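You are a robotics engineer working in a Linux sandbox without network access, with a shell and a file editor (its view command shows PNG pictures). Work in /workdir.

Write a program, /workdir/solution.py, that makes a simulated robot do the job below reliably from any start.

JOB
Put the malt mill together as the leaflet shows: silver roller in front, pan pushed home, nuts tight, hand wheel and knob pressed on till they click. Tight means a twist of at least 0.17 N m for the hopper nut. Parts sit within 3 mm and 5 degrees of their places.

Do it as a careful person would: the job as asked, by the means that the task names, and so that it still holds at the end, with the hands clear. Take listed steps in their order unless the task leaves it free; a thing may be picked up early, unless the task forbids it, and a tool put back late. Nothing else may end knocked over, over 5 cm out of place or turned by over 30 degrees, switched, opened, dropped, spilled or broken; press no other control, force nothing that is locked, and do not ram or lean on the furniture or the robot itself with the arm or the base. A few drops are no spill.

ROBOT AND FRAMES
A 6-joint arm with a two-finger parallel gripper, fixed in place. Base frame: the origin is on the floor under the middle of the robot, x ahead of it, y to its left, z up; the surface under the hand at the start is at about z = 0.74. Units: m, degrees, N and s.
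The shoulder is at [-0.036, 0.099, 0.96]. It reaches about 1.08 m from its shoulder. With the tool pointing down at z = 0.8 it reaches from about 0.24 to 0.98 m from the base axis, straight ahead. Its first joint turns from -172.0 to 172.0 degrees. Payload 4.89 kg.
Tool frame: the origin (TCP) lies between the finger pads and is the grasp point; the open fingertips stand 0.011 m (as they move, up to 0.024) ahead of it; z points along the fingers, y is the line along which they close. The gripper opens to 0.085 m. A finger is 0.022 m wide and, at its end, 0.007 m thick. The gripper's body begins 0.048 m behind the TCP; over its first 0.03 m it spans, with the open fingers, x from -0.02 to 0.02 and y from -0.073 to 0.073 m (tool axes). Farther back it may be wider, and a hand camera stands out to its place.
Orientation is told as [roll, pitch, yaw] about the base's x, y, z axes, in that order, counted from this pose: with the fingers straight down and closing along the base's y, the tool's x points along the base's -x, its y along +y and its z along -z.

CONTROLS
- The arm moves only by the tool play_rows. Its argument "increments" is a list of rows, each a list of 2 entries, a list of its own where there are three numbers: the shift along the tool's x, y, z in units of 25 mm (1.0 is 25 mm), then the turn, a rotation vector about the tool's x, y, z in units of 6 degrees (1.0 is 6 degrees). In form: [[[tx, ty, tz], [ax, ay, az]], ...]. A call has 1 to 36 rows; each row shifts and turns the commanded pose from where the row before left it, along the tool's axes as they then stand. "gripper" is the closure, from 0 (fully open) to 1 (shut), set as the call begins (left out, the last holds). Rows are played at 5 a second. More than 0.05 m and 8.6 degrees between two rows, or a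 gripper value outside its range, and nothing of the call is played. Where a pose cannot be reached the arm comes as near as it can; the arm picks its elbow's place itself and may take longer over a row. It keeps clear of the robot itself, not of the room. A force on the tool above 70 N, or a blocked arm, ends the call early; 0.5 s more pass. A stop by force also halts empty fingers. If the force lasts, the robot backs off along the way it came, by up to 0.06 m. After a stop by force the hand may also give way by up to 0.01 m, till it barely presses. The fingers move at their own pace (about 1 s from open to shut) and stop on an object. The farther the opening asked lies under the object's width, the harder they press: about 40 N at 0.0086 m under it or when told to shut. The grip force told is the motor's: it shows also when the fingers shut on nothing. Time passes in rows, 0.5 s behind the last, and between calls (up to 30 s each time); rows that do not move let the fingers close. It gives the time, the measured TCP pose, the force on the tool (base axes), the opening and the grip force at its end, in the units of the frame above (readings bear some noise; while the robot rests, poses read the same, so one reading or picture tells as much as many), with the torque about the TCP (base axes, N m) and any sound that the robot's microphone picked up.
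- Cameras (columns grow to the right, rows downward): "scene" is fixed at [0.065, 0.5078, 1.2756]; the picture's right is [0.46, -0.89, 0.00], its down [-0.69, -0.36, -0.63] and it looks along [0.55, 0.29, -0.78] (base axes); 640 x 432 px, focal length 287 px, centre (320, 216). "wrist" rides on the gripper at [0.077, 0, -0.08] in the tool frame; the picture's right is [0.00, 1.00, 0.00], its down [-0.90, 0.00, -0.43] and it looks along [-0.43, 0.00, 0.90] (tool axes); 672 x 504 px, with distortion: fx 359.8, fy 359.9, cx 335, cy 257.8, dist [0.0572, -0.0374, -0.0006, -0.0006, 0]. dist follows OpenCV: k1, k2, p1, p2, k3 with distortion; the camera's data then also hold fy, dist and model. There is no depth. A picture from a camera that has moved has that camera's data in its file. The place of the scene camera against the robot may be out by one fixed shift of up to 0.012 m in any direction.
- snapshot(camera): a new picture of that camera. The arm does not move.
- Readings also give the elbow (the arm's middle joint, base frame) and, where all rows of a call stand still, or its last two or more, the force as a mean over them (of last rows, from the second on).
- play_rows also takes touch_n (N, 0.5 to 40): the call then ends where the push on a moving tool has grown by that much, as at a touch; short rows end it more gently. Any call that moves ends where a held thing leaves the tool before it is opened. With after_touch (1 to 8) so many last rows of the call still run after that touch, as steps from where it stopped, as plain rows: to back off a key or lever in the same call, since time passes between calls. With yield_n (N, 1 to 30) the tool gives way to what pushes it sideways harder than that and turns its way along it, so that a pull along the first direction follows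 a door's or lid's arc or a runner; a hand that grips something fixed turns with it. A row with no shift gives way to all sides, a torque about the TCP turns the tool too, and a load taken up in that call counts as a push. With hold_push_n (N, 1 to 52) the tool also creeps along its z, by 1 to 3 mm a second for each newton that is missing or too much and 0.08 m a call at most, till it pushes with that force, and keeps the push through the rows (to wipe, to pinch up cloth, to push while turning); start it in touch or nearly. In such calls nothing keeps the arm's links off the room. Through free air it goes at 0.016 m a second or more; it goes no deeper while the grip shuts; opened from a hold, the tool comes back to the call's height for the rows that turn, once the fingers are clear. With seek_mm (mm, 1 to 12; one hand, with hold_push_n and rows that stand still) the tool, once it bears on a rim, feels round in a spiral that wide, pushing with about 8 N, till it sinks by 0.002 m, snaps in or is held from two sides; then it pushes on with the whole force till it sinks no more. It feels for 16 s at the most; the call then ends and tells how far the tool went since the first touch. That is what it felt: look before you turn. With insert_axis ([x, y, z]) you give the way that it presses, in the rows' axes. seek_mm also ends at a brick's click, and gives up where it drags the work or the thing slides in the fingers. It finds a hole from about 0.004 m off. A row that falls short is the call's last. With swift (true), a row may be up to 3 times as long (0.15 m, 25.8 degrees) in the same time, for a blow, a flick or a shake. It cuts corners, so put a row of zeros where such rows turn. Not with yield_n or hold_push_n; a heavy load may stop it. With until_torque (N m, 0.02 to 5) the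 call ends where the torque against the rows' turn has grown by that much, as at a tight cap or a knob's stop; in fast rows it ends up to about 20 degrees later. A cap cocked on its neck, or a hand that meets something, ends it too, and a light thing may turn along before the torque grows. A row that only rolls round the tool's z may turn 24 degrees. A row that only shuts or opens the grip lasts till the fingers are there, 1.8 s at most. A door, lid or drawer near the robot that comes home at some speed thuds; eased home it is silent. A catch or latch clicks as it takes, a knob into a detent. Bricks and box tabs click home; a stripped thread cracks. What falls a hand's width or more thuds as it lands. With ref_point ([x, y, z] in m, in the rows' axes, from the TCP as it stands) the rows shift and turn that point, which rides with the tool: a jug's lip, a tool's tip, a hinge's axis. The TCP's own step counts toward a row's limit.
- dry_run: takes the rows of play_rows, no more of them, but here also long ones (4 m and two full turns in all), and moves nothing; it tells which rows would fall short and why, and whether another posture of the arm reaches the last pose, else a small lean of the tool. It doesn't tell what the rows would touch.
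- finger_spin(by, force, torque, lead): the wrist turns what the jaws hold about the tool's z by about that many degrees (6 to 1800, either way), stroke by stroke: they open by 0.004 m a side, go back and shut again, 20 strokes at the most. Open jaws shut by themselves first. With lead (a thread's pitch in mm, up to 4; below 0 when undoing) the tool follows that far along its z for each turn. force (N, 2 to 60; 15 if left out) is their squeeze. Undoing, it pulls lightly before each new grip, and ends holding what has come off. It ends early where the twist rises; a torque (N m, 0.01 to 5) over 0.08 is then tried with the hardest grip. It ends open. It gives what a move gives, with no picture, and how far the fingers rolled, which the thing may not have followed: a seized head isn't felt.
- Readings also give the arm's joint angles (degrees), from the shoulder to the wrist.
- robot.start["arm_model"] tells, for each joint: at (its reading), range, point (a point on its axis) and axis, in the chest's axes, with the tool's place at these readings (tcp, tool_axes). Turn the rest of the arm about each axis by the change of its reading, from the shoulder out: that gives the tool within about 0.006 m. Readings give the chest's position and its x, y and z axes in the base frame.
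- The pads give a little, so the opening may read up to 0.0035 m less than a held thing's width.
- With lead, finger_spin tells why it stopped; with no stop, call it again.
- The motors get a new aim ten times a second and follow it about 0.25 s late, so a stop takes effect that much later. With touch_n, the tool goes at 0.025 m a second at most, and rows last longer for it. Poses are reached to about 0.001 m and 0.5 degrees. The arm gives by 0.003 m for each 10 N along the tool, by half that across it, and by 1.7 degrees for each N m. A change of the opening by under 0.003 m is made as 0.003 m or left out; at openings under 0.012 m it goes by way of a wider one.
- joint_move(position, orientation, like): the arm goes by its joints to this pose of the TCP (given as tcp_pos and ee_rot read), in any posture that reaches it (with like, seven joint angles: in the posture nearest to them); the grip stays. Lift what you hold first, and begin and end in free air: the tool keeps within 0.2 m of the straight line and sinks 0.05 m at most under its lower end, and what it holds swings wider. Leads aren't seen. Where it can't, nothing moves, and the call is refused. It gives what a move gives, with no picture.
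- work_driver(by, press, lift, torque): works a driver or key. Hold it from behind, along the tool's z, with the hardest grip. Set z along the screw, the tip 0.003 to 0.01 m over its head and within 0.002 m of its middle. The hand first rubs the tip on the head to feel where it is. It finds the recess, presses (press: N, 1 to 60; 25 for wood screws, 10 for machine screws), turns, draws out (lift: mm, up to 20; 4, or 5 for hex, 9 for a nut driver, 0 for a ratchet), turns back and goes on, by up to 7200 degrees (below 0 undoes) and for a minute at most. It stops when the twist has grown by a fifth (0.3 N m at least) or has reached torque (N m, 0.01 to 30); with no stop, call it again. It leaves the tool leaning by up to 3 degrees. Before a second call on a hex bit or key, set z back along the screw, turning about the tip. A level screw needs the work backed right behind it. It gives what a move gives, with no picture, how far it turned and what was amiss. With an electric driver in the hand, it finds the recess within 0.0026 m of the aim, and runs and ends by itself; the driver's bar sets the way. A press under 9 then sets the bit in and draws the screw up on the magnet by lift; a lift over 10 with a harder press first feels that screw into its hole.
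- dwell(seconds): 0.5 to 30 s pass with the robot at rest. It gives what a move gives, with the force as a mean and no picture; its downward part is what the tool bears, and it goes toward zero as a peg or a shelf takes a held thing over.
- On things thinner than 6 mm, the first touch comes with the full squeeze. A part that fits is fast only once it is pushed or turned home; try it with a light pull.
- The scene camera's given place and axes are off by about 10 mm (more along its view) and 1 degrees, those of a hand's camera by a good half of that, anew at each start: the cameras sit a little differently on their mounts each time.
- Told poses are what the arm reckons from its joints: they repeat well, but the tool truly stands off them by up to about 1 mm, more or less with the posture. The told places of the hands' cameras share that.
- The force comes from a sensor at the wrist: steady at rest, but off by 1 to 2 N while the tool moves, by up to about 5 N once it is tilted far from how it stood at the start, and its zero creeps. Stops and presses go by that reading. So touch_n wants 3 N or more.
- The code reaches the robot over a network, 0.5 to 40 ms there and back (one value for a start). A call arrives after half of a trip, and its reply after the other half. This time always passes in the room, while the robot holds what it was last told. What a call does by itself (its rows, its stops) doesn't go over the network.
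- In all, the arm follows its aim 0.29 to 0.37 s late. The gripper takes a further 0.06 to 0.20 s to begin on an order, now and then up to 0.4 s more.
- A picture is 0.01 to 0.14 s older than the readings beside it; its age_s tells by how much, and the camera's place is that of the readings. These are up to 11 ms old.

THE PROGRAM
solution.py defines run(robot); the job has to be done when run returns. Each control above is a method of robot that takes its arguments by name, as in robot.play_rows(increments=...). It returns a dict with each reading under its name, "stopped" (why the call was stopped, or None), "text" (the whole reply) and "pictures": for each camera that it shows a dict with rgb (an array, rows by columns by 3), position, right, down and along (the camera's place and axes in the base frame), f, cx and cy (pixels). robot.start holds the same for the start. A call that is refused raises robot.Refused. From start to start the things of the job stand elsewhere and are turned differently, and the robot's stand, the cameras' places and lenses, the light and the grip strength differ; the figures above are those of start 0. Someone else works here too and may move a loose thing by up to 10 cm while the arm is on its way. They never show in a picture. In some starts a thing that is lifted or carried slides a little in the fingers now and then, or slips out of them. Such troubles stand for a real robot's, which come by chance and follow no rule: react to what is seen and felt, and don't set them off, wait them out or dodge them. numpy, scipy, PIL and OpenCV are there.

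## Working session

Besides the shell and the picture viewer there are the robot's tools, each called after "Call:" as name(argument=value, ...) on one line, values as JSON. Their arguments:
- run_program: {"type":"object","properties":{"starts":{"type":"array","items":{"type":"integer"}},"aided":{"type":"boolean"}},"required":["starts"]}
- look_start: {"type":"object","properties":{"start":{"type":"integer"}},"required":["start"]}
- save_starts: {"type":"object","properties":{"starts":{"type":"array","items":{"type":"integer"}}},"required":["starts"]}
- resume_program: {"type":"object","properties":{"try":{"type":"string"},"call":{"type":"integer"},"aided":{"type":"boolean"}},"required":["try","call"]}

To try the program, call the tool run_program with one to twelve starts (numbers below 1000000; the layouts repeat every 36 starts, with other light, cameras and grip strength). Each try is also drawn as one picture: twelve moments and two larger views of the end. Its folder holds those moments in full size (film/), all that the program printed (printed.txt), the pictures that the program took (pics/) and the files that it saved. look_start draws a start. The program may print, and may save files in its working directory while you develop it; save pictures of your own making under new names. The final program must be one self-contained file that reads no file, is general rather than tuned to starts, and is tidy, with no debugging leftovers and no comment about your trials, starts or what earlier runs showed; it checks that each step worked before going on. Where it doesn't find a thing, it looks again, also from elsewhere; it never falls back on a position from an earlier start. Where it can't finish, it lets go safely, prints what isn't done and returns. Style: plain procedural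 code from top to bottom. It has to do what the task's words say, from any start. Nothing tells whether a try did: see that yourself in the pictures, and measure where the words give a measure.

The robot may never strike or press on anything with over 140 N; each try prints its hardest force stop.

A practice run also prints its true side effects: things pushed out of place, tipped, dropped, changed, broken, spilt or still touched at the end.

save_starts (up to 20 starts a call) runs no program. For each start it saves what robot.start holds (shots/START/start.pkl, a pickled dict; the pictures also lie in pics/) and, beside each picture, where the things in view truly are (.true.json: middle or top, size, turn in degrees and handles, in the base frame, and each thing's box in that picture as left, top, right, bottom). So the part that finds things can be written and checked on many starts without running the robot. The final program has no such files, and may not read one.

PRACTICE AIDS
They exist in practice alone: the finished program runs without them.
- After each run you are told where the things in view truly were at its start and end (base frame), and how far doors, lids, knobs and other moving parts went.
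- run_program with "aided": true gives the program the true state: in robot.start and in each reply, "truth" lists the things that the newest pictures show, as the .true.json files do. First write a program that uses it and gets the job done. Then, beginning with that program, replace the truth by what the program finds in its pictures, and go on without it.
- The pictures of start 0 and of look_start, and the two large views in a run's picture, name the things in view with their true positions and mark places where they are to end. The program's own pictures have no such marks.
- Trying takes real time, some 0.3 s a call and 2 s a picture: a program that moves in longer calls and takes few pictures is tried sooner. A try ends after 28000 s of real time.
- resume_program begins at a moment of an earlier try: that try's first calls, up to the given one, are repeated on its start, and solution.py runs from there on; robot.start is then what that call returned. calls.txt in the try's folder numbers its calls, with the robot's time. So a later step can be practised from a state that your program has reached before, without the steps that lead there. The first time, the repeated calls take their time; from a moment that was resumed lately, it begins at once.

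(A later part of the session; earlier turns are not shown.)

Call:
run_program(starts=[71,72,73,74,75,76,77,78,79,80,81,82])

```text
start 71: the program ran to its end; ended at 1021 s after 513 calls; force stops 0; side effects: none; picture: runs/038_start71/film.png
truly, at the start (base frame, m): mill frame middle [0.493, 0.631, 0.808], turned -54.0 degrees; grist pan middle [0.244, 0.587, 0.761], turned -31.0 degrees; drive roller middle [0.632, 0.384, 0.762], turned -128.0 degrees; idle roller middle [0.664, 0.463, 0.762], turned -128.0 degrees; bearing keeper middle [0.485, 0.445, 0.755], turned -61.0 degrees; bearing keeper middle [0.414, 0.357, 0.755], turned 167.0 degrees; malt hopper middle [0.308, 0.801, 0.777], turned 178.0 degrees; finger guard middle [0.058, 0.844, 0.751], turned 115.0 degrees; hopper lid middle [0.114, 0.703, 0.753], turned 35.0 degrees; hopper nut middle [0.413, 0.487, 0.752], turned 118.0 degrees; hopper nut middle [0.316, 0.447, 0.752], turned -25.0 degrees; hand wheel middle [0.56, 0.275, 0.76], turned 100.0 degrees; roller knob middle [0.22, 0.699, 0.753], turned -76.0 degrees
truly, at the end (base frame, m): mill frame middle [0.432, 0.61, 0.808], turned -32.0 degrees; grist pan middle [0.425, 0.597, 0.773], turned -32.0 degrees; drive roller middle [0.433, 0.59, 0.825], turned 59.0 degrees; idle roller middle [0.432, 0.629, 0.825], turned -122.0 degrees; bearing keeper middle [0.487, 0.577, 0.846], turned -32.0 degrees; bearing keeper middle [0.378, 0.643, 0.846], turned 148.0 degrees; malt hopper middle [0.432, 0.611, 0.898], turned 148.0 degrees; hopper lid middle [0.432, 0.611, 0.942], turned -31.0 degrees; hopper nut middle [0.487, 0.577, 0.877], turned -154.0 degrees; hopper nut middle [0.378, 0.644, 0.877], turned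 -129.0 degrees; hand wheel middle [0.512, 0.541, 0.825], turned -122.0 degrees; roller knob middle [0.358, 0.675, 0.825], turned 58.0 degrees
The mill is assembled.

start 72: the program ran to its end; ended at 1216 s after 607 calls; force stops 0; side effects: none; picture: runs/038_start72/film.png
truly, at the start (base frame, m): mill frame middle [0.434, 0.632, 0.808], turned 132.0 degrees; grist pan middle [0.172, 0.571, 0.761], turned -66.0 degrees; drive roller middle [0.59, 0.418, 0.762], turned -161.0 degrees; idle roller middle [0.661, 0.466, 0.762], turned -161.0 degrees; bearing keeper middle [0.409, 0.417, 0.755], turned -35.0 degrees; bearing keeper middle [0.45, 0.372, 0.755], turned 142.0 degrees; malt hopper middle [0.312, 0.882, 0.777], turned -107.0 degrees; finger guard middle [0.085, 0.678, 0.751], turned 65.0 degrees; hopper lid middle [0.029, 0.952, 0.753], turned -166.0 degrees; hopper nut middle [0.244, 0.493, 0.752], turned 148.0 degrees; hopper nut middle [0.314, 0.597, 0.752], turned -80.0 degrees; hand wheel middle [0.494, 0.232, 0.76], turned 112.0 degrees; roller knob middle [0.167, 0.801, 0.753], turned -26.0 degrees
truly, at the end (base frame, m): mill frame middle [0.454, 0.57, 0.808], turned -34.0 degrees; grist pan middle [0.445, 0.558, 0.773], turned -34.0 degrees; drive roller middle [0.454, 0.551, 0.825], turned 56.0 degrees; idle roller middle [0.455, 0.59, 0.825], turned -124.0 degrees; bearing keeper middle [0.507, 0.535, 0.846], turned -34.0 degrees; bearing keeper middle [0.401, 0.607, 0.846], turned 146.0 degrees; malt hopper middle [0.454, 0.571, 0.898], turned -35.0 degrees; hopper lid middle [0.454, 0.571, 0.942], turned 146.0 degrees; hopper nut middle [0.507, 0.534, 0.877], turned -154.0 degrees; hopper nut middle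 [0.401, 0.606, 0.877], turned 176.0 degrees; hand wheel middle [0.531, 0.498, 0.825], turned -125.0 degrees; roller knob middle [0.383, 0.638, 0.825], turned 56.0 degrees
The mill is assembled.

start 73: the program ran to its end; ended at 1065 s after 527 calls; force stops 0; side effects: none; picture: runs/038_start73/film.png
truly, at the start (base frame, m): mill frame middle [0.508, 0.567, 0.808], turned 134.0 degrees; grist pan middle [0.257, 0.656, 0.761], turned -42.0 degrees; drive roller middle [0.615, 0.36, 0.762], turned -146.0 degrees; idle roller middle [0.67, 0.425, 0.762], turned -146.0 degrees; bearing keeper middle [0.378, 0.482, 0.755], turned -26.0 degrees; bearing keeper middle [0.642, 0.208, 0.755], turned 123.0 degrees; malt hopper middle [0.533, 0.814, 0.777], turned -169.0 degrees; finger guard middle [0.15, 0.715, 0.751], turned 98.0 degrees; hopper lid middle [0.102, 0.886, 0.753], turned 139.0 degrees; hopper nut middle [0.392, 0.616, 0.752], turned 149.0 degrees; hopper nut middle [0.44, 0.441, 0.752], turned -70.0 degrees; hand wheel middle [0.546, 0.281, 0.76], turned -146.0 degrees; roller knob middle [0.316, 0.786, 0.753], turned -116.0 degrees
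truly, at the end (base frame, m): mill frame middle [0.528, 0.568, 0.808], turned -39.0 degrees; grist pan middle [0.518, 0.556, 0.773], turned -39.0 degrees; drive roller middle [0.526, 0.548, 0.825], turned 51.0 degrees; idle roller middle [0.53, 0.587, 0.825], turned -129.0 degrees; bearing keeper middle [0.477, 0.609, 0.846], turned -39.0 degrees; bearing keeper middle [0.577, 0.528, 0.846], turned 141.0 degrees; malt hopper middle [0.527, 0.568, 0.898], turned 141.0 degrees; hopper lid middle [0.528, 0.568, 0.942], turned 141.0 degrees; hopper nut middle [0.478, 0.608, 0.877], turned 44.0 degrees; hopper nut middle [0.577, 0.527, 0.877], turned -1.0 degrees; hand wheel middle [0.598, 0.49, 0.825], turned 52.0 degrees; roller knob middle [0.463, 0.642, 0.825], turned 51.0 degrees
The mill is assembled.

start 74: the program ran to its end; ended at 1254 s after 613 calls; force stops 0; side effects: none; picture: runs/038_start74/film.png
truly, at the start (base frame, m): mill frame middle [0.494, 0.644, 0.808], turned 33.0 degrees; grist pan middle [0.262, 0.676, 0.761], turned -164.0 degrees; drive roller middle [0.663, 0.386, 0.762], turned -108.0 degrees; idle roller middle [0.667, 0.471, 0.762], turned -108.0 degrees; bearing keeper middle [0.457, 0.303, 0.755], turned 131.0 degrees; bearing keeper middle [0.522, 0.472, 0.755], turned -2.0 degrees; malt hopper middle [0.365, 0.878, 0.777], turned -154.0 degrees; finger guard middle [0.053, 0.741, 0.751], turned 170.0 degrees; hopper lid middle [0.088, 0.957, 0.753], turned -53.0 degrees; hopper nut middle [0.285, 0.543, 0.752], turned 163.0 degrees; hopper nut middle [0.397, 0.454, 0.752], turned 73.0 degrees; hand wheel middle [0.559, 0.302, 0.76], turned 133.0 degrees; roller knob middle [0.102, 0.814,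 0.753], turned 73.0 degrees; roller rest middle [0.665, 0.429, 0.745], turned -18.0 degrees
truly, at the end (base frame, m): mill frame middle [0.433, 0.605, 0.808], turned -32.0 degrees; grist pan middle [0.425, 0.592, 0.773], turned -32.0 degrees; drive roller middle [0.434, 0.585, 0.825], turned 58.0 degrees; idle roller middle [0.433, 0.625, 0.825], turned -122.0 degrees; bearing keeper middle [0.488, 0.571, 0.846], turned 148.0 degrees; bearing keeper middle [0.38, 0.638, 0.846], turned -31.0 degrees; malt hopper middle [0.434, 0.605, 0.898], turned 148.0 degrees; hopper lid middle [0.434, 0.605, 0.942], turned -31.0 degrees; hopper nut middle [0.488, 0.571, 0.877], turned -142.0 degrees; hopper nut middle [0.379, 0.638, 0.877], turned -32.0 degrees; hand wheel middle [0.513, 0.536, 0.825], turned 59.0 degrees; roller knob middle [0.36, 0.67, 0.825], turned 58.0 degrees
The mill is assembled.

start 75: the program ran to its end; ended at 1026 s after 519 calls; force stops 0; side effects: none; picture: runs/038_start75/film.png
truly, at the start (base frame, m): mill frame middle [0.47, 0.543, 0.808], turned -98.0 degrees; grist pan middle [0.218, 0.564, 0.761], turned 153.0 degrees; drive roller middle [0.596, 0.328, 0.762], turned -160.0 degrees; idle roller middle [0.666, 0.377, 0.762], turned -160.0 degrees; bearing keeper middle [0.395, 0.372, 0.755], turned 49.0 degrees; bearing keeper middle [0.325, 0.348, 0.755], turned 57.0 degrees; malt hopper middle [0.3, 0.782, 0.777], turned -149.0 degrees; finger guard middle [0.091, 0.623, 0.751], turned 44.0 degrees; hopper lid middle [0.111, 0.737, 0.753], turned -65.0 degrees; hopper nut middle [0.263, 0.499, 0.752], turned 159.0 degrees; hopper nut middle [0.296, 0.45, 0.752], turned 154.0 degrees; hand wheel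 middle [0.45, 0.27, 0.76], turned 166.0 degrees; roller knob middle [0.196, 0.883, 0.753], turned -122.0 degrees
truly, at the end (base frame, m): mill frame middle [0.471, 0.544, 0.808], turned -37.0 degrees; grist pan middle [0.463, 0.531, 0.773], turned -37.0 degrees; drive roller middle [0.469, 0.524, 0.825], turned 53.0 degrees; idle roller middle [0.472, 0.563, 0.825], turned -127.0 degrees; bearing keeper middle [0.522, 0.506, 0.846], turned 143.0 degrees; bearing keeper middle [0.42, 0.583, 0.846], turned 143.0 degrees; malt hopper middle [0.471, 0.544, 0.898], turned 143.0 degrees; hopper lid middle [0.47, 0.544, 0.942], turned -37.0 degrees; hopper nut middle [0.42, 0.583, 0.877], turned 35.0 degrees; hopper nut middle [0.522, 0.505, 0.877], turned -143.0 degrees; hand wheel middle [0.544, 0.468, 0.825], turned 55.0 degrees; roller knob middle [0.404, 0.616, 0.825], turned -127.0 degrees
Attempt 1 with the pan: the pan is not where it was.
The mill is assembled.

start 76: the program ran to its end; ended at 1192 s after 592 calls; force stops 0; side effects: none; picture: runs/038_start76/film.png
truly, at the start (base frame, m): mill frame middle [0.458, 0.715, 0.808], turned -131.0 degrees; grist pan middle [0.252, 0.676, 0.761], turned -53.0 degrees; drive roller middle [0.519, 0.44, 0.762], turned -163.0 degrees; idle roller middle [0.59, 0.486, 0.762], turned -163.0 degrees; bearing keeper middle [0.374, 0.544, 0.755], turned 139.0 degrees; bearing keeper middle [0.448, 0.356, 0.755], turned 88.0 degrees; malt hopper middle [0.339, 0.881, 0.777], turned 147.0 degrees; finger guard middle [0.125, 0.691, 0.751], turned -32.0 degrees; hopper lid middle [0.061, 0.789, 0.753], turned -57.0 degrees; hopper nut middle [0.331, 0.611, 0.752], turned -31.0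 degrees; hopper nut middle [0.353, 0.39, 0.752], turned -108.0 degrees; hand wheel middle [0.558, 0.253, 0.76], turned 126.0 degrees; roller knob middle [0.198, 0.758, 0.753], turned 157.0 degrees
truly, at the end (base frame, m): mill frame middle [0.458, 0.656, 0.808], turned -46.0 degrees; grist pan middle [0.447, 0.646, 0.773], turned -46.0 degrees; drive roller middle [0.453, 0.637, 0.825], turned 44.0 degrees; idle roller middle [0.463, 0.675, 0.825], turned -136.0 degrees; bearing keeper middle [0.414, 0.703, 0.846], turned 134.0 degrees; bearing keeper middle [0.502, 0.61, 0.846], turned 134.0 degrees; malt hopper middle [0.459, 0.656, 0.898], turned 134.0 degrees; hopper lid middle [0.459, 0.656, 0.942], turned -46.0 degrees; hopper nut middle [0.414, 0.702, 0.877], turned -162.0 degrees; hopper nut middle [0.502, 0.61, 0.877], turned -41.0 degrees; hand wheel middle [0.518, 0.569, 0.825], turned -137.0 degrees; roller knob middle [0.403, 0.737, 0.825], turned -136.0 degrees; roller rest middle [0.555, 0.463, 0.745], turned -73.0 degrees
The mill is assembled.

start 77: the program ran to its end; ended at 1117 s after 549 calls; force stops 0; side effects: none; picture: runs/038_start77/film.png
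truly, at the start (base frame, m): mill frame middle [0.391, 0.636, 0.808], turned 37.0 degrees; grist pan middle [0.241, 0.73, 0.761], turned -168.0 degrees; drive roller middle [0.551, 0.43, 0.762], turned -146.0 degrees; idle roller middle [0.606, 0.494, 0.762], turned -146.0 degrees; bearing keeper middle [0.464, 0.387, 0.755], turned 140.0 degrees; bearing keeper middle [0.398, 0.338, 0.755], turned 59.0 degrees; malt hopper middle [0.366, 0.829, 0.777], turned 46.0 degrees; finger guard middle [0.2, 0.849, 0.751], turned -40.0 degrees; hopper lid middle [0.024, 0.846, 0.753], turned 165.0 degrees; hopper nut middle [0.316, 0.512, 0.752], turned 111.0 degrees; hopper nut middle [0.404, 0.434, 0.752], turned -44.0 degrees; hand wheel middle [0.524, 0.303, 0.76], turned 61.0 degrees; roller knob middle [0.307, 0.929, 0.753], turned -102.0 degrees
truly, at the end (base frame, m): mill frame middle [0.391, 0.616, 0.808], turned -28.0 degrees; grist pan middle [0.383, 0.603, 0.773], turned -28.0 degrees; drive roller middle [0.393, 0.597, 0.825], turned 62.0 degrees; idle roller middle [0.389, 0.635, 0.825], turned -118.0 degrees; bearing keeper middle [0.448, 0.586, 0.846], turned -28.0 degrees; bearing keeper middle [0.335, 0.647, 0.846], turned 152.0 degrees; malt hopper middle [0.391, 0.617, 0.898], turned -28.0 degrees; hopper lid middle [0.391, 0.617, 0.942], turned 152.0 degrees; hopper nut middle [0.335, 0.646, 0.877], turned -1.0 degrees; hopper nut middle [0.447, 0.586, 0.877], turned 41.0 degrees; hand wheel middle [0.475, 0.552, 0.825], turned 62.0 degrees; roller knob middle [0.313, 0.676, 0.825], turned 62.0 degrees
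Attempt 1 with the keeper: the arm was stopped on its way: stopped in row 12: the held thing left the tool; the commanded pose is now the measured one.
The mill is assembled.

start 78: the program ran to its end; ended at 1222 s after 578 calls; force stops 0; side effects: none; picture: runs/038_start78/film.png
truly, at the start (base frame, m): mill frame middle [0.376, 0.587, 0.808], turned 82.0 degrees; grist pan middle [0.155, 0.535, 0.761], turned -55.0 degrees; drive roller middle [0.556, 0.303, 0.762], turned -135.0 degrees; idle roller middle [0.597, 0.377, 0.762], turned -135.0 degrees; bearing keeper middle [0.489, 0.474, 0.755], turned -38.0 degrees; bearing keeper middle [0.371, 0.35, 0.755], turned -36.0 degrees; malt hopper middle [0.229, 0.765, 0.777], turned 175.0 degrees; finger guard middle [0.096, 0.63, 0.751], turned -33.0 degrees; hopper lid middle [-0.059, 0.781, 0.753], turned -156.0 degrees; hopper nut middle [0.212, 0.409, 0.752], turned 101.0 degrees; hopper nut middle [0.288, 0.472, 0.752], turned 159.0 degrees; hand wheel middle [0.49, 0.224, 0.76], turned 87.0 degrees; roller knob middle [0.109, 0.883, 0.753], turned 100.0 degrees
truly, at the end (base frame, m): mill frame middle [0.377, 0.587, 0.808], turned -28.0 degrees; grist pan middle [0.369, 0.574, 0.773], turned -28.0 degrees; drive roller middle [0.378, 0.567, 0.825], turned 62.0 degrees; idle roller middle [0.375, 0.606, 0.825], turned -118.0 degrees; bearing keeper middle [0.433, 0.557, 0.846], turned -28.0 degrees; bearing keeper middle [0.321, 0.617, 0.846], turned -28.0 degrees; malt hopper middle [0.378, 0.587, 0.898], turned 152.0 degrees; hopper lid middle [0.379, 0.586, 0.946], turned 152.0 degrees; hopper nut middle [0.433, 0.557, 0.877], turned 175.0 degrees; hopper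 nut middle [0.32, 0.617, 0.877], turned 53.0 degrees; hand wheel middle [0.461, 0.524, 0.825], turned 62.0 degrees; roller knob middle [0.298, 0.646, 0.825], turned 62.0 degrees
Attempt 1 with the silver roller: the silver roller is not between the fingers.
Attempt 1 with the lid: the lid is not between the fingers.
The mill is assembled.

start 79: the program ran to its end; ended at 956 s after 509 calls; force stops 0; side effects: none; picture: runs/038_start79/film.png
truly, at the start (base frame, m): mill frame middle [0.437, 0.584, 0.808], turned 120.0 degrees; grist pan middle [0.189, 0.523, 0.761], turned -17.0 degrees; drive roller middle [0.599, 0.333, 0.762], turned -134.0 degrees; idle roller middle [0.639, 0.408, 0.762], turned -134.0 degrees; bearing keeper middle [0.379, 0.264, 0.755], turned -110.0 degrees; bearing keeper middle [0.282, 0.495, 0.755], turned -37.0 degrees; malt hopper middle [0.35, 0.85, 0.777], turned 17.0 degrees; finger guard middle [0.244, 0.717, 0.751], turned 48.0 degrees; hopper lid middle [0.137, 0.793, 0.753], turned -71.0 degrees; hopper nut middle [0.235, 0.423, 0.752], turned 134.0 degrees; hopper nut middle [0.274, 0.394, 0.752], turned 101.0 degrees; hand wheel middle [0.563, 0.172, 0.76], turned 50.0 degrees; roller knob middle [0.081, 0.704, 0.753], turned 143.0 degrees
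truly, at the end (base frame, m): mill frame middle [0.438, 0.585, 0.808], turned -33.0 degrees; grist pan middle [0.429, 0.572, 0.773], turned -33.0 degrees; drive roller middle [0.438, 0.565, 0.825], turned 57.0 degrees; idle roller middle [0.438, 0.604, 0.825], turned -123.0 degrees; bearing keeper middle [0.384, 0.619, 0.846], turned -33.0 degrees; bearing keeper middle [0.492, 0.55, 0.846], turned -33.0 degrees; malt hopper middle [0.439, 0.585, 0.898], turned -33.0 degrees; hopper lid middle [0.438, 0.585, 0.942], turned -33.0 degrees; hopper nut middle [0.492, 0.55, 0.877], turned -160.0 degrees; hopper nut middle [0.384, 0.619, 0.877], turned 24.0 degrees; hand wheel middle [0.516, 0.514, 0.825], turned -123.0 degrees; roller knob middle [0.366, 0.652, 0.825], turned 57.0 degrees
The mill is assembled.

start 80: the program crashed; ended at 125 s after 63 calls; force stops 0; side effects: none; picture: runs/038_start80/film.png
truly, at the start (base frame, m): mill frame middle [0.489, 0.54, 0.808], turned 51.0 degrees; grist pan middle [0.244, 0.533, 0.761], turned -50.0 degrees; drive roller middle [0.687, 0.344, 0.762], turned -117.0 degrees; idle roller middle [0.704, 0.427, 0.762], turned -117.0 degrees; bearing keeper middle [0.432, 0.282, 0.755], turned 174.0 degrees; bearing keeper middle [0.482, 0.337, 0.755], turned -147.0 degrees; malt hopper middle [0.413, 0.866, 0.777], turned 81.0 degrees; finger guard middle [0.151, 0.606, 0.751], turned 96.0 degrees; hopper lid middle [0.218, 0.769, 0.753], turned -119.0 degrees; hopper nut middle [0.348, 0.47, 0.752], turned 169.0 degrees; hopper nut middle [0.36, 0.399, 0.752], turned 80.0 degrees; hand wheel middle [0.674, 0.193, 0.76], turned -43.0 degrees; roller knob middle [0.142, 0.891, 0.753], turned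 -32.0 degrees
truly, at the end (base frame, m): mill frame middle [0.485, 0.553, 0.808], turned 48.0 degrees; grist pan middle [0.244, 0.533, 0.761], turned -50.0 degrees; drive roller middle [0.687, 0.344, 0.762], turned -117.0 degrees; idle roller middle [0.704, 0.427, 0.762], turned -117.0 degrees; bearing keeper middle [0.432, 0.282, 0.755], turned 174.0 degrees; bearing keeper middle [0.482, 0.337, 0.755], turned -147.0 degrees; malt hopper middle [0.413, 0.866, 0.777], turned 81.0 degrees; finger guard middle [0.151, 0.606, 0.751], turned 96.0 degrees; hopper lid middle [0.218, 0.769, 0.753], turned -119.0 degrees; hopper nut middle [0.348, 0.47, 0.752], turned 169.0 degrees; hopper nut middle [0.36, 0.399, 0.752], turned 80.0 degrees; roller knob middle [0.142, 0.891, 0.753], turned -32.0 degrees; roller rest middle [0.696, 0.385, 0.745], turned -27.0 degrees; mill leaflet middle [0.879, 0.516, 0.873], turned -48.0 degrees
Attempt 1 with the frame: there is something in the way of the frame.
Traceback (most recent call last):
  File "solution.py", line 2226, in run
    _run(_Rob(robot))
    ~~~~^^^^^^^^^^^^^
  File "solution.py", line 2151, in run
    persist(face_frame, now.frame)
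    ~~~~~~~^^^^^^^^^^^^^^^^^^^^^^^
  File "solution.py", line 2119, in persist
    find_mill()
    ~~~~~~~~~^^
  File "solution.py", line 2199, in f
    return g(*a,**k)
  File "solution.py", line 1550, in find_mill
    pose = identify(whole, views, make_chart(views, last[:3, 3], 0.28))
  File "solution.py", line 1224, in identify
    return fit(views, thing.model, levelled(thing, pose), ON_TABLE, (3, 2), in_the_way(thing))[0]
           ~~~^^^^^^^^^^^^^^^^^^^^^^^^^^^^^^^^^^^^^^^^^^^^^^^^^^^^^^^^^^^^^^^^^^^^^^^^^^^^^^^^
  File "solution.py", line 2192, in fit
    t=[t for t in now.things if t.model is part][0]; LOG('   fit',t.name,_m(pose,p,t),'%.2f'%s)
      ~~~~~~~~~~~~~~~~~~~~~~~~~~~~~~~~~~~~~~~~~~^^^
IndexError: list index out of range

start 81: the program ran to its end; ended at 946 s after 510 calls; force stops 0; side effects: none; picture: runs/038_start81/film.png
truly, at the start (base frame, m): mill frame middle [0.39, 0.537, 0.808], turned -86.0 degrees; grist pan middle [0.145, 0.611, 0.761], turned -20.0 degrees; drive roller middle [0.543, 0.355, 0.762], turned -150.0 degrees; idle roller middle [0.602, 0.416, 0.762], turned -150.0 degrees; bearing keeper middle [0.379, 0.326, 0.755], turned 83.0 degrees; bearing keeper middle [0.639, 0.257, 0.755], turned 139.0 degrees; malt hopper middle [0.235, 0.734, 0.777], turned -54.0 degrees; finger guard middle [-0.076, 0.779, 0.751], turned -171.0 degrees; hopper lid middle [0.14, 0.863, 0.753], turned -53.0 degrees; hopper nut middle [0.249, 0.386, 0.752], turned 116.0 degrees; hopper nut middle [0.309, 0.372, 0.752], turned -30.0 degrees; hand wheel middle [0.471, 0.229, 0.76], turned -92.0 degrees; roller knob middle [0.047, 0.728, 0.753], turned 130.0 degrees; roller rest middle [0.572, 0.386, 0.745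], turned -59.0 degrees
truly, at the end (base frame, m): mill frame middle [0.391, 0.537, 0.808], turned -32.0 degrees; grist pan middle [0.383, 0.523, 0.773], turned -32.0 degrees; drive roller middle [0.391, 0.517, 0.825], turned 59.0 degrees; bearing keeper middle [0.445, 0.503, 0.846], turned 149.0 degrees; bearing keeper middle [0.336, 0.57, 0.846], turned 148.0 degrees; malt hopper middle [0.391, 0.537, 0.898], turned -31.0 degrees; hopper lid middle [0.391, 0.538, 0.942], turned -31.0 degrees; hopper nut middle [0.336, 0.57, 0.877], turned 10.0 degrees; hopper nut middle [0.446, 0.503, 0.877], turned 44.0 degrees; hand wheel middle [0.471, 0.468, 0.825], turned -121.0 degrees; roller knob middle [0.317, 0.602, 0.825], turned 59.0 degrees; roller rest middle [0.572, 0.386, 0.745], turned -59.0 degrees
The mill is assembled.

start 82: the program crashed; ended at 153 s after 78 calls; force stops 0; side effects: none; picture: runs/038_start82/film.png
truly, at the start (base frame, m): mill frame middle [0.607, 0.517, 0.808], turned -118.0 degrees; grist pan middle [0.346, 0.572, 0.761], turned -47.0 degrees; drive roller middle [0.787, 0.367, 0.762], turned -141.0 degrees; idle roller middle [0.836, 0.436, 0.762], turned -141.0 degrees; bearing keeper middle [0.476, 0.346, 0.755], turned -140.0 degrees; bearing keeper middle [0.644, 0.306, 0.755], turned -16.0 degrees; malt hopper middle [0.471, 0.709, 0.777], turned 89.0 degrees; finger guard middle [0.244, 0.623, 0.751], turned 167.0 degrees; hopper lid middle [0.165, 0.901, 0.753], turned -52.0 degrees; hopper nut middle [0.416, 0.474, 0.752], turned -82.0 degrees; hopper nut middle [0.448, 0.414, 0.752], turned 88.0 degrees; hand wheel middle [0.744, 0.236, 0.76], turned 112.0 degrees; roller knob middle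 [0.307, 0.804, 0.753], turned 168.0 degrees
truly, at the end (base frame, m): mill frame middle [0.617, 0.538, 0.808], turned -118.0 degrees; grist pan middle [0.346, 0.572, 0.761], turned -47.0 degrees; drive roller middle [0.787, 0.367, 0.762], turned -141.0 degrees; idle roller middle [0.836, 0.436, 0.762], turned -141.0 degrees; bearing keeper middle [0.476, 0.346, 0.755], turned -140.0 degrees; bearing keeper middle [0.644, 0.306, 0.755], turned -16.0 degrees; malt hopper middle [0.471, 0.709, 0.777], turned 89.0 degrees; finger guard middle [0.244, 0.623, 0.751], turned 167.0 degrees; hopper lid middle [0.165, 0.901, 0.753], turned -52.0 degrees; hopper nut middle [0.416, 0.474, 0.752], turned -82.0 degrees; hopper nut middle [0.448, 0.414, 0.752], turned 88.0 degrees; hand wheel middle [0.744, 0.236, 0.76], turned 112.0 degrees; roller knob middle [0.307, 0.804, 0.753], turned 168.0 degrees; roller rest middle [0.811, 0.402, 0.745], turned -51.0 degrees; mill leaflet middle [0.968, 0.545, 0.873], turned -44.0 degrees
Attempt 1 with the frame: there is something in the way of the frame.
Attempt 2 with the frame: the frame is not in the fingers as it was taken.
Traceback (most recent call last):
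  File "solution.py", line 2226, in run
    _run(_Rob(robot))
    ~~~~^^^^^^^^^^^^^
  File "solution.py", line 2151, in run
    persist(face_frame, now.frame)
    ~~~~~~~^^^^^^^^^^^^^^^^^^^^^^^
  File "solution.py", line 2119, in persist
    find_mill()
    ~~~~~~~~~^^
  File "solution.py", line 2199, in f
    return g(*a,**k)
  File "solution.py", line 1550, in find_mill
    pose = identify(whole, views, make_chart(views, last[:3, 3], 0.28))
  File "solution.py", line 1224, in identify
    return fit(views, thing.model, levelled(thing, pose), ON_TABLE, (3, 2), in_the_way(thing))[0]
           ~~~^^^^^^^^^^^^^^^^^^^^^^^^^^^^^^^^^^^^^^^^^^^^^^^^^^^^^^^^^^^^^^^^^^^^^^^^^^^^^^^^
  File "solution.py", line 2192, in fit
    t=[t for t in now.things if t.model is part][0]; LOG('   fit',t.name,_m(pose,p,t),'%.2f'%s)
      ~~~~~~~~~~~~~~~~~~~~~~~~~~~~~~~~~~~~~~~~~~^^^
IndexError: list index out of range
```

```bash
cd /workdir; ls dev dev/src; wc -l dev/src/*
```

```text
dev:
b1.py
b2.py
b2.sh
b3.py
build.sh
cal0.pkl
cal17.pkl
chk.py
crop.py
d1.py
d2.py
d3.py
dbg.py
dims.py
drops.pkl
e1.py
e2.py
e3.py
e4.py
e5.py
e6.py
e7.py
e7h.py
e8.py
e9.py
finds.py
geo.py
inhand.py
lay.py
layouts.pkl
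lg.sh
lib0.py
load.py
mont.py
phys.py
raw.py
scenes0.png
scenes1.png
scenes2.png
show.py
sim.py
simbg.sh
simres.sh
src
src_030
src_031b
src_037
src_038
ssum.sh
stat.py
stress.py
sub.py
sum.sh
sv.py
t1.py
t10.py
t11.py
t12.py
t13.py
t14.py
t15.py
t16.py
t2.py
t3.py
t4.py
t5.py
t6.py
t7.py
t8.py
t9.py
top.py
v.png
v1.png
v2.png
ways.py

dev/src:
10_base.py
20_parts.py
25_arm.py
30_fit.py
35_view.py
40_things.py
50_find.py
52_stray.py
55_survey.py
60_plan.py
65_frame.py
70_steps.py
80_mount.py
  233 dev/src/10_base.py
  123 dev/src/20_parts.py
  293 dev/src/25_arm.py
  134 dev/src/30_fit.py
   83 dev/src/35_view.py
  137 dev/src/40_things.py
  268 dev/src/50_find.py
  112 dev/src/52_stray.py
  170 dev/src/55_survey.py
   61 dev/src/60_plan.py
   60 dev/src/65_frame.py
  249 dev/src/70_steps.py
  235 dev/src/80_mount.py
 2158 total
```

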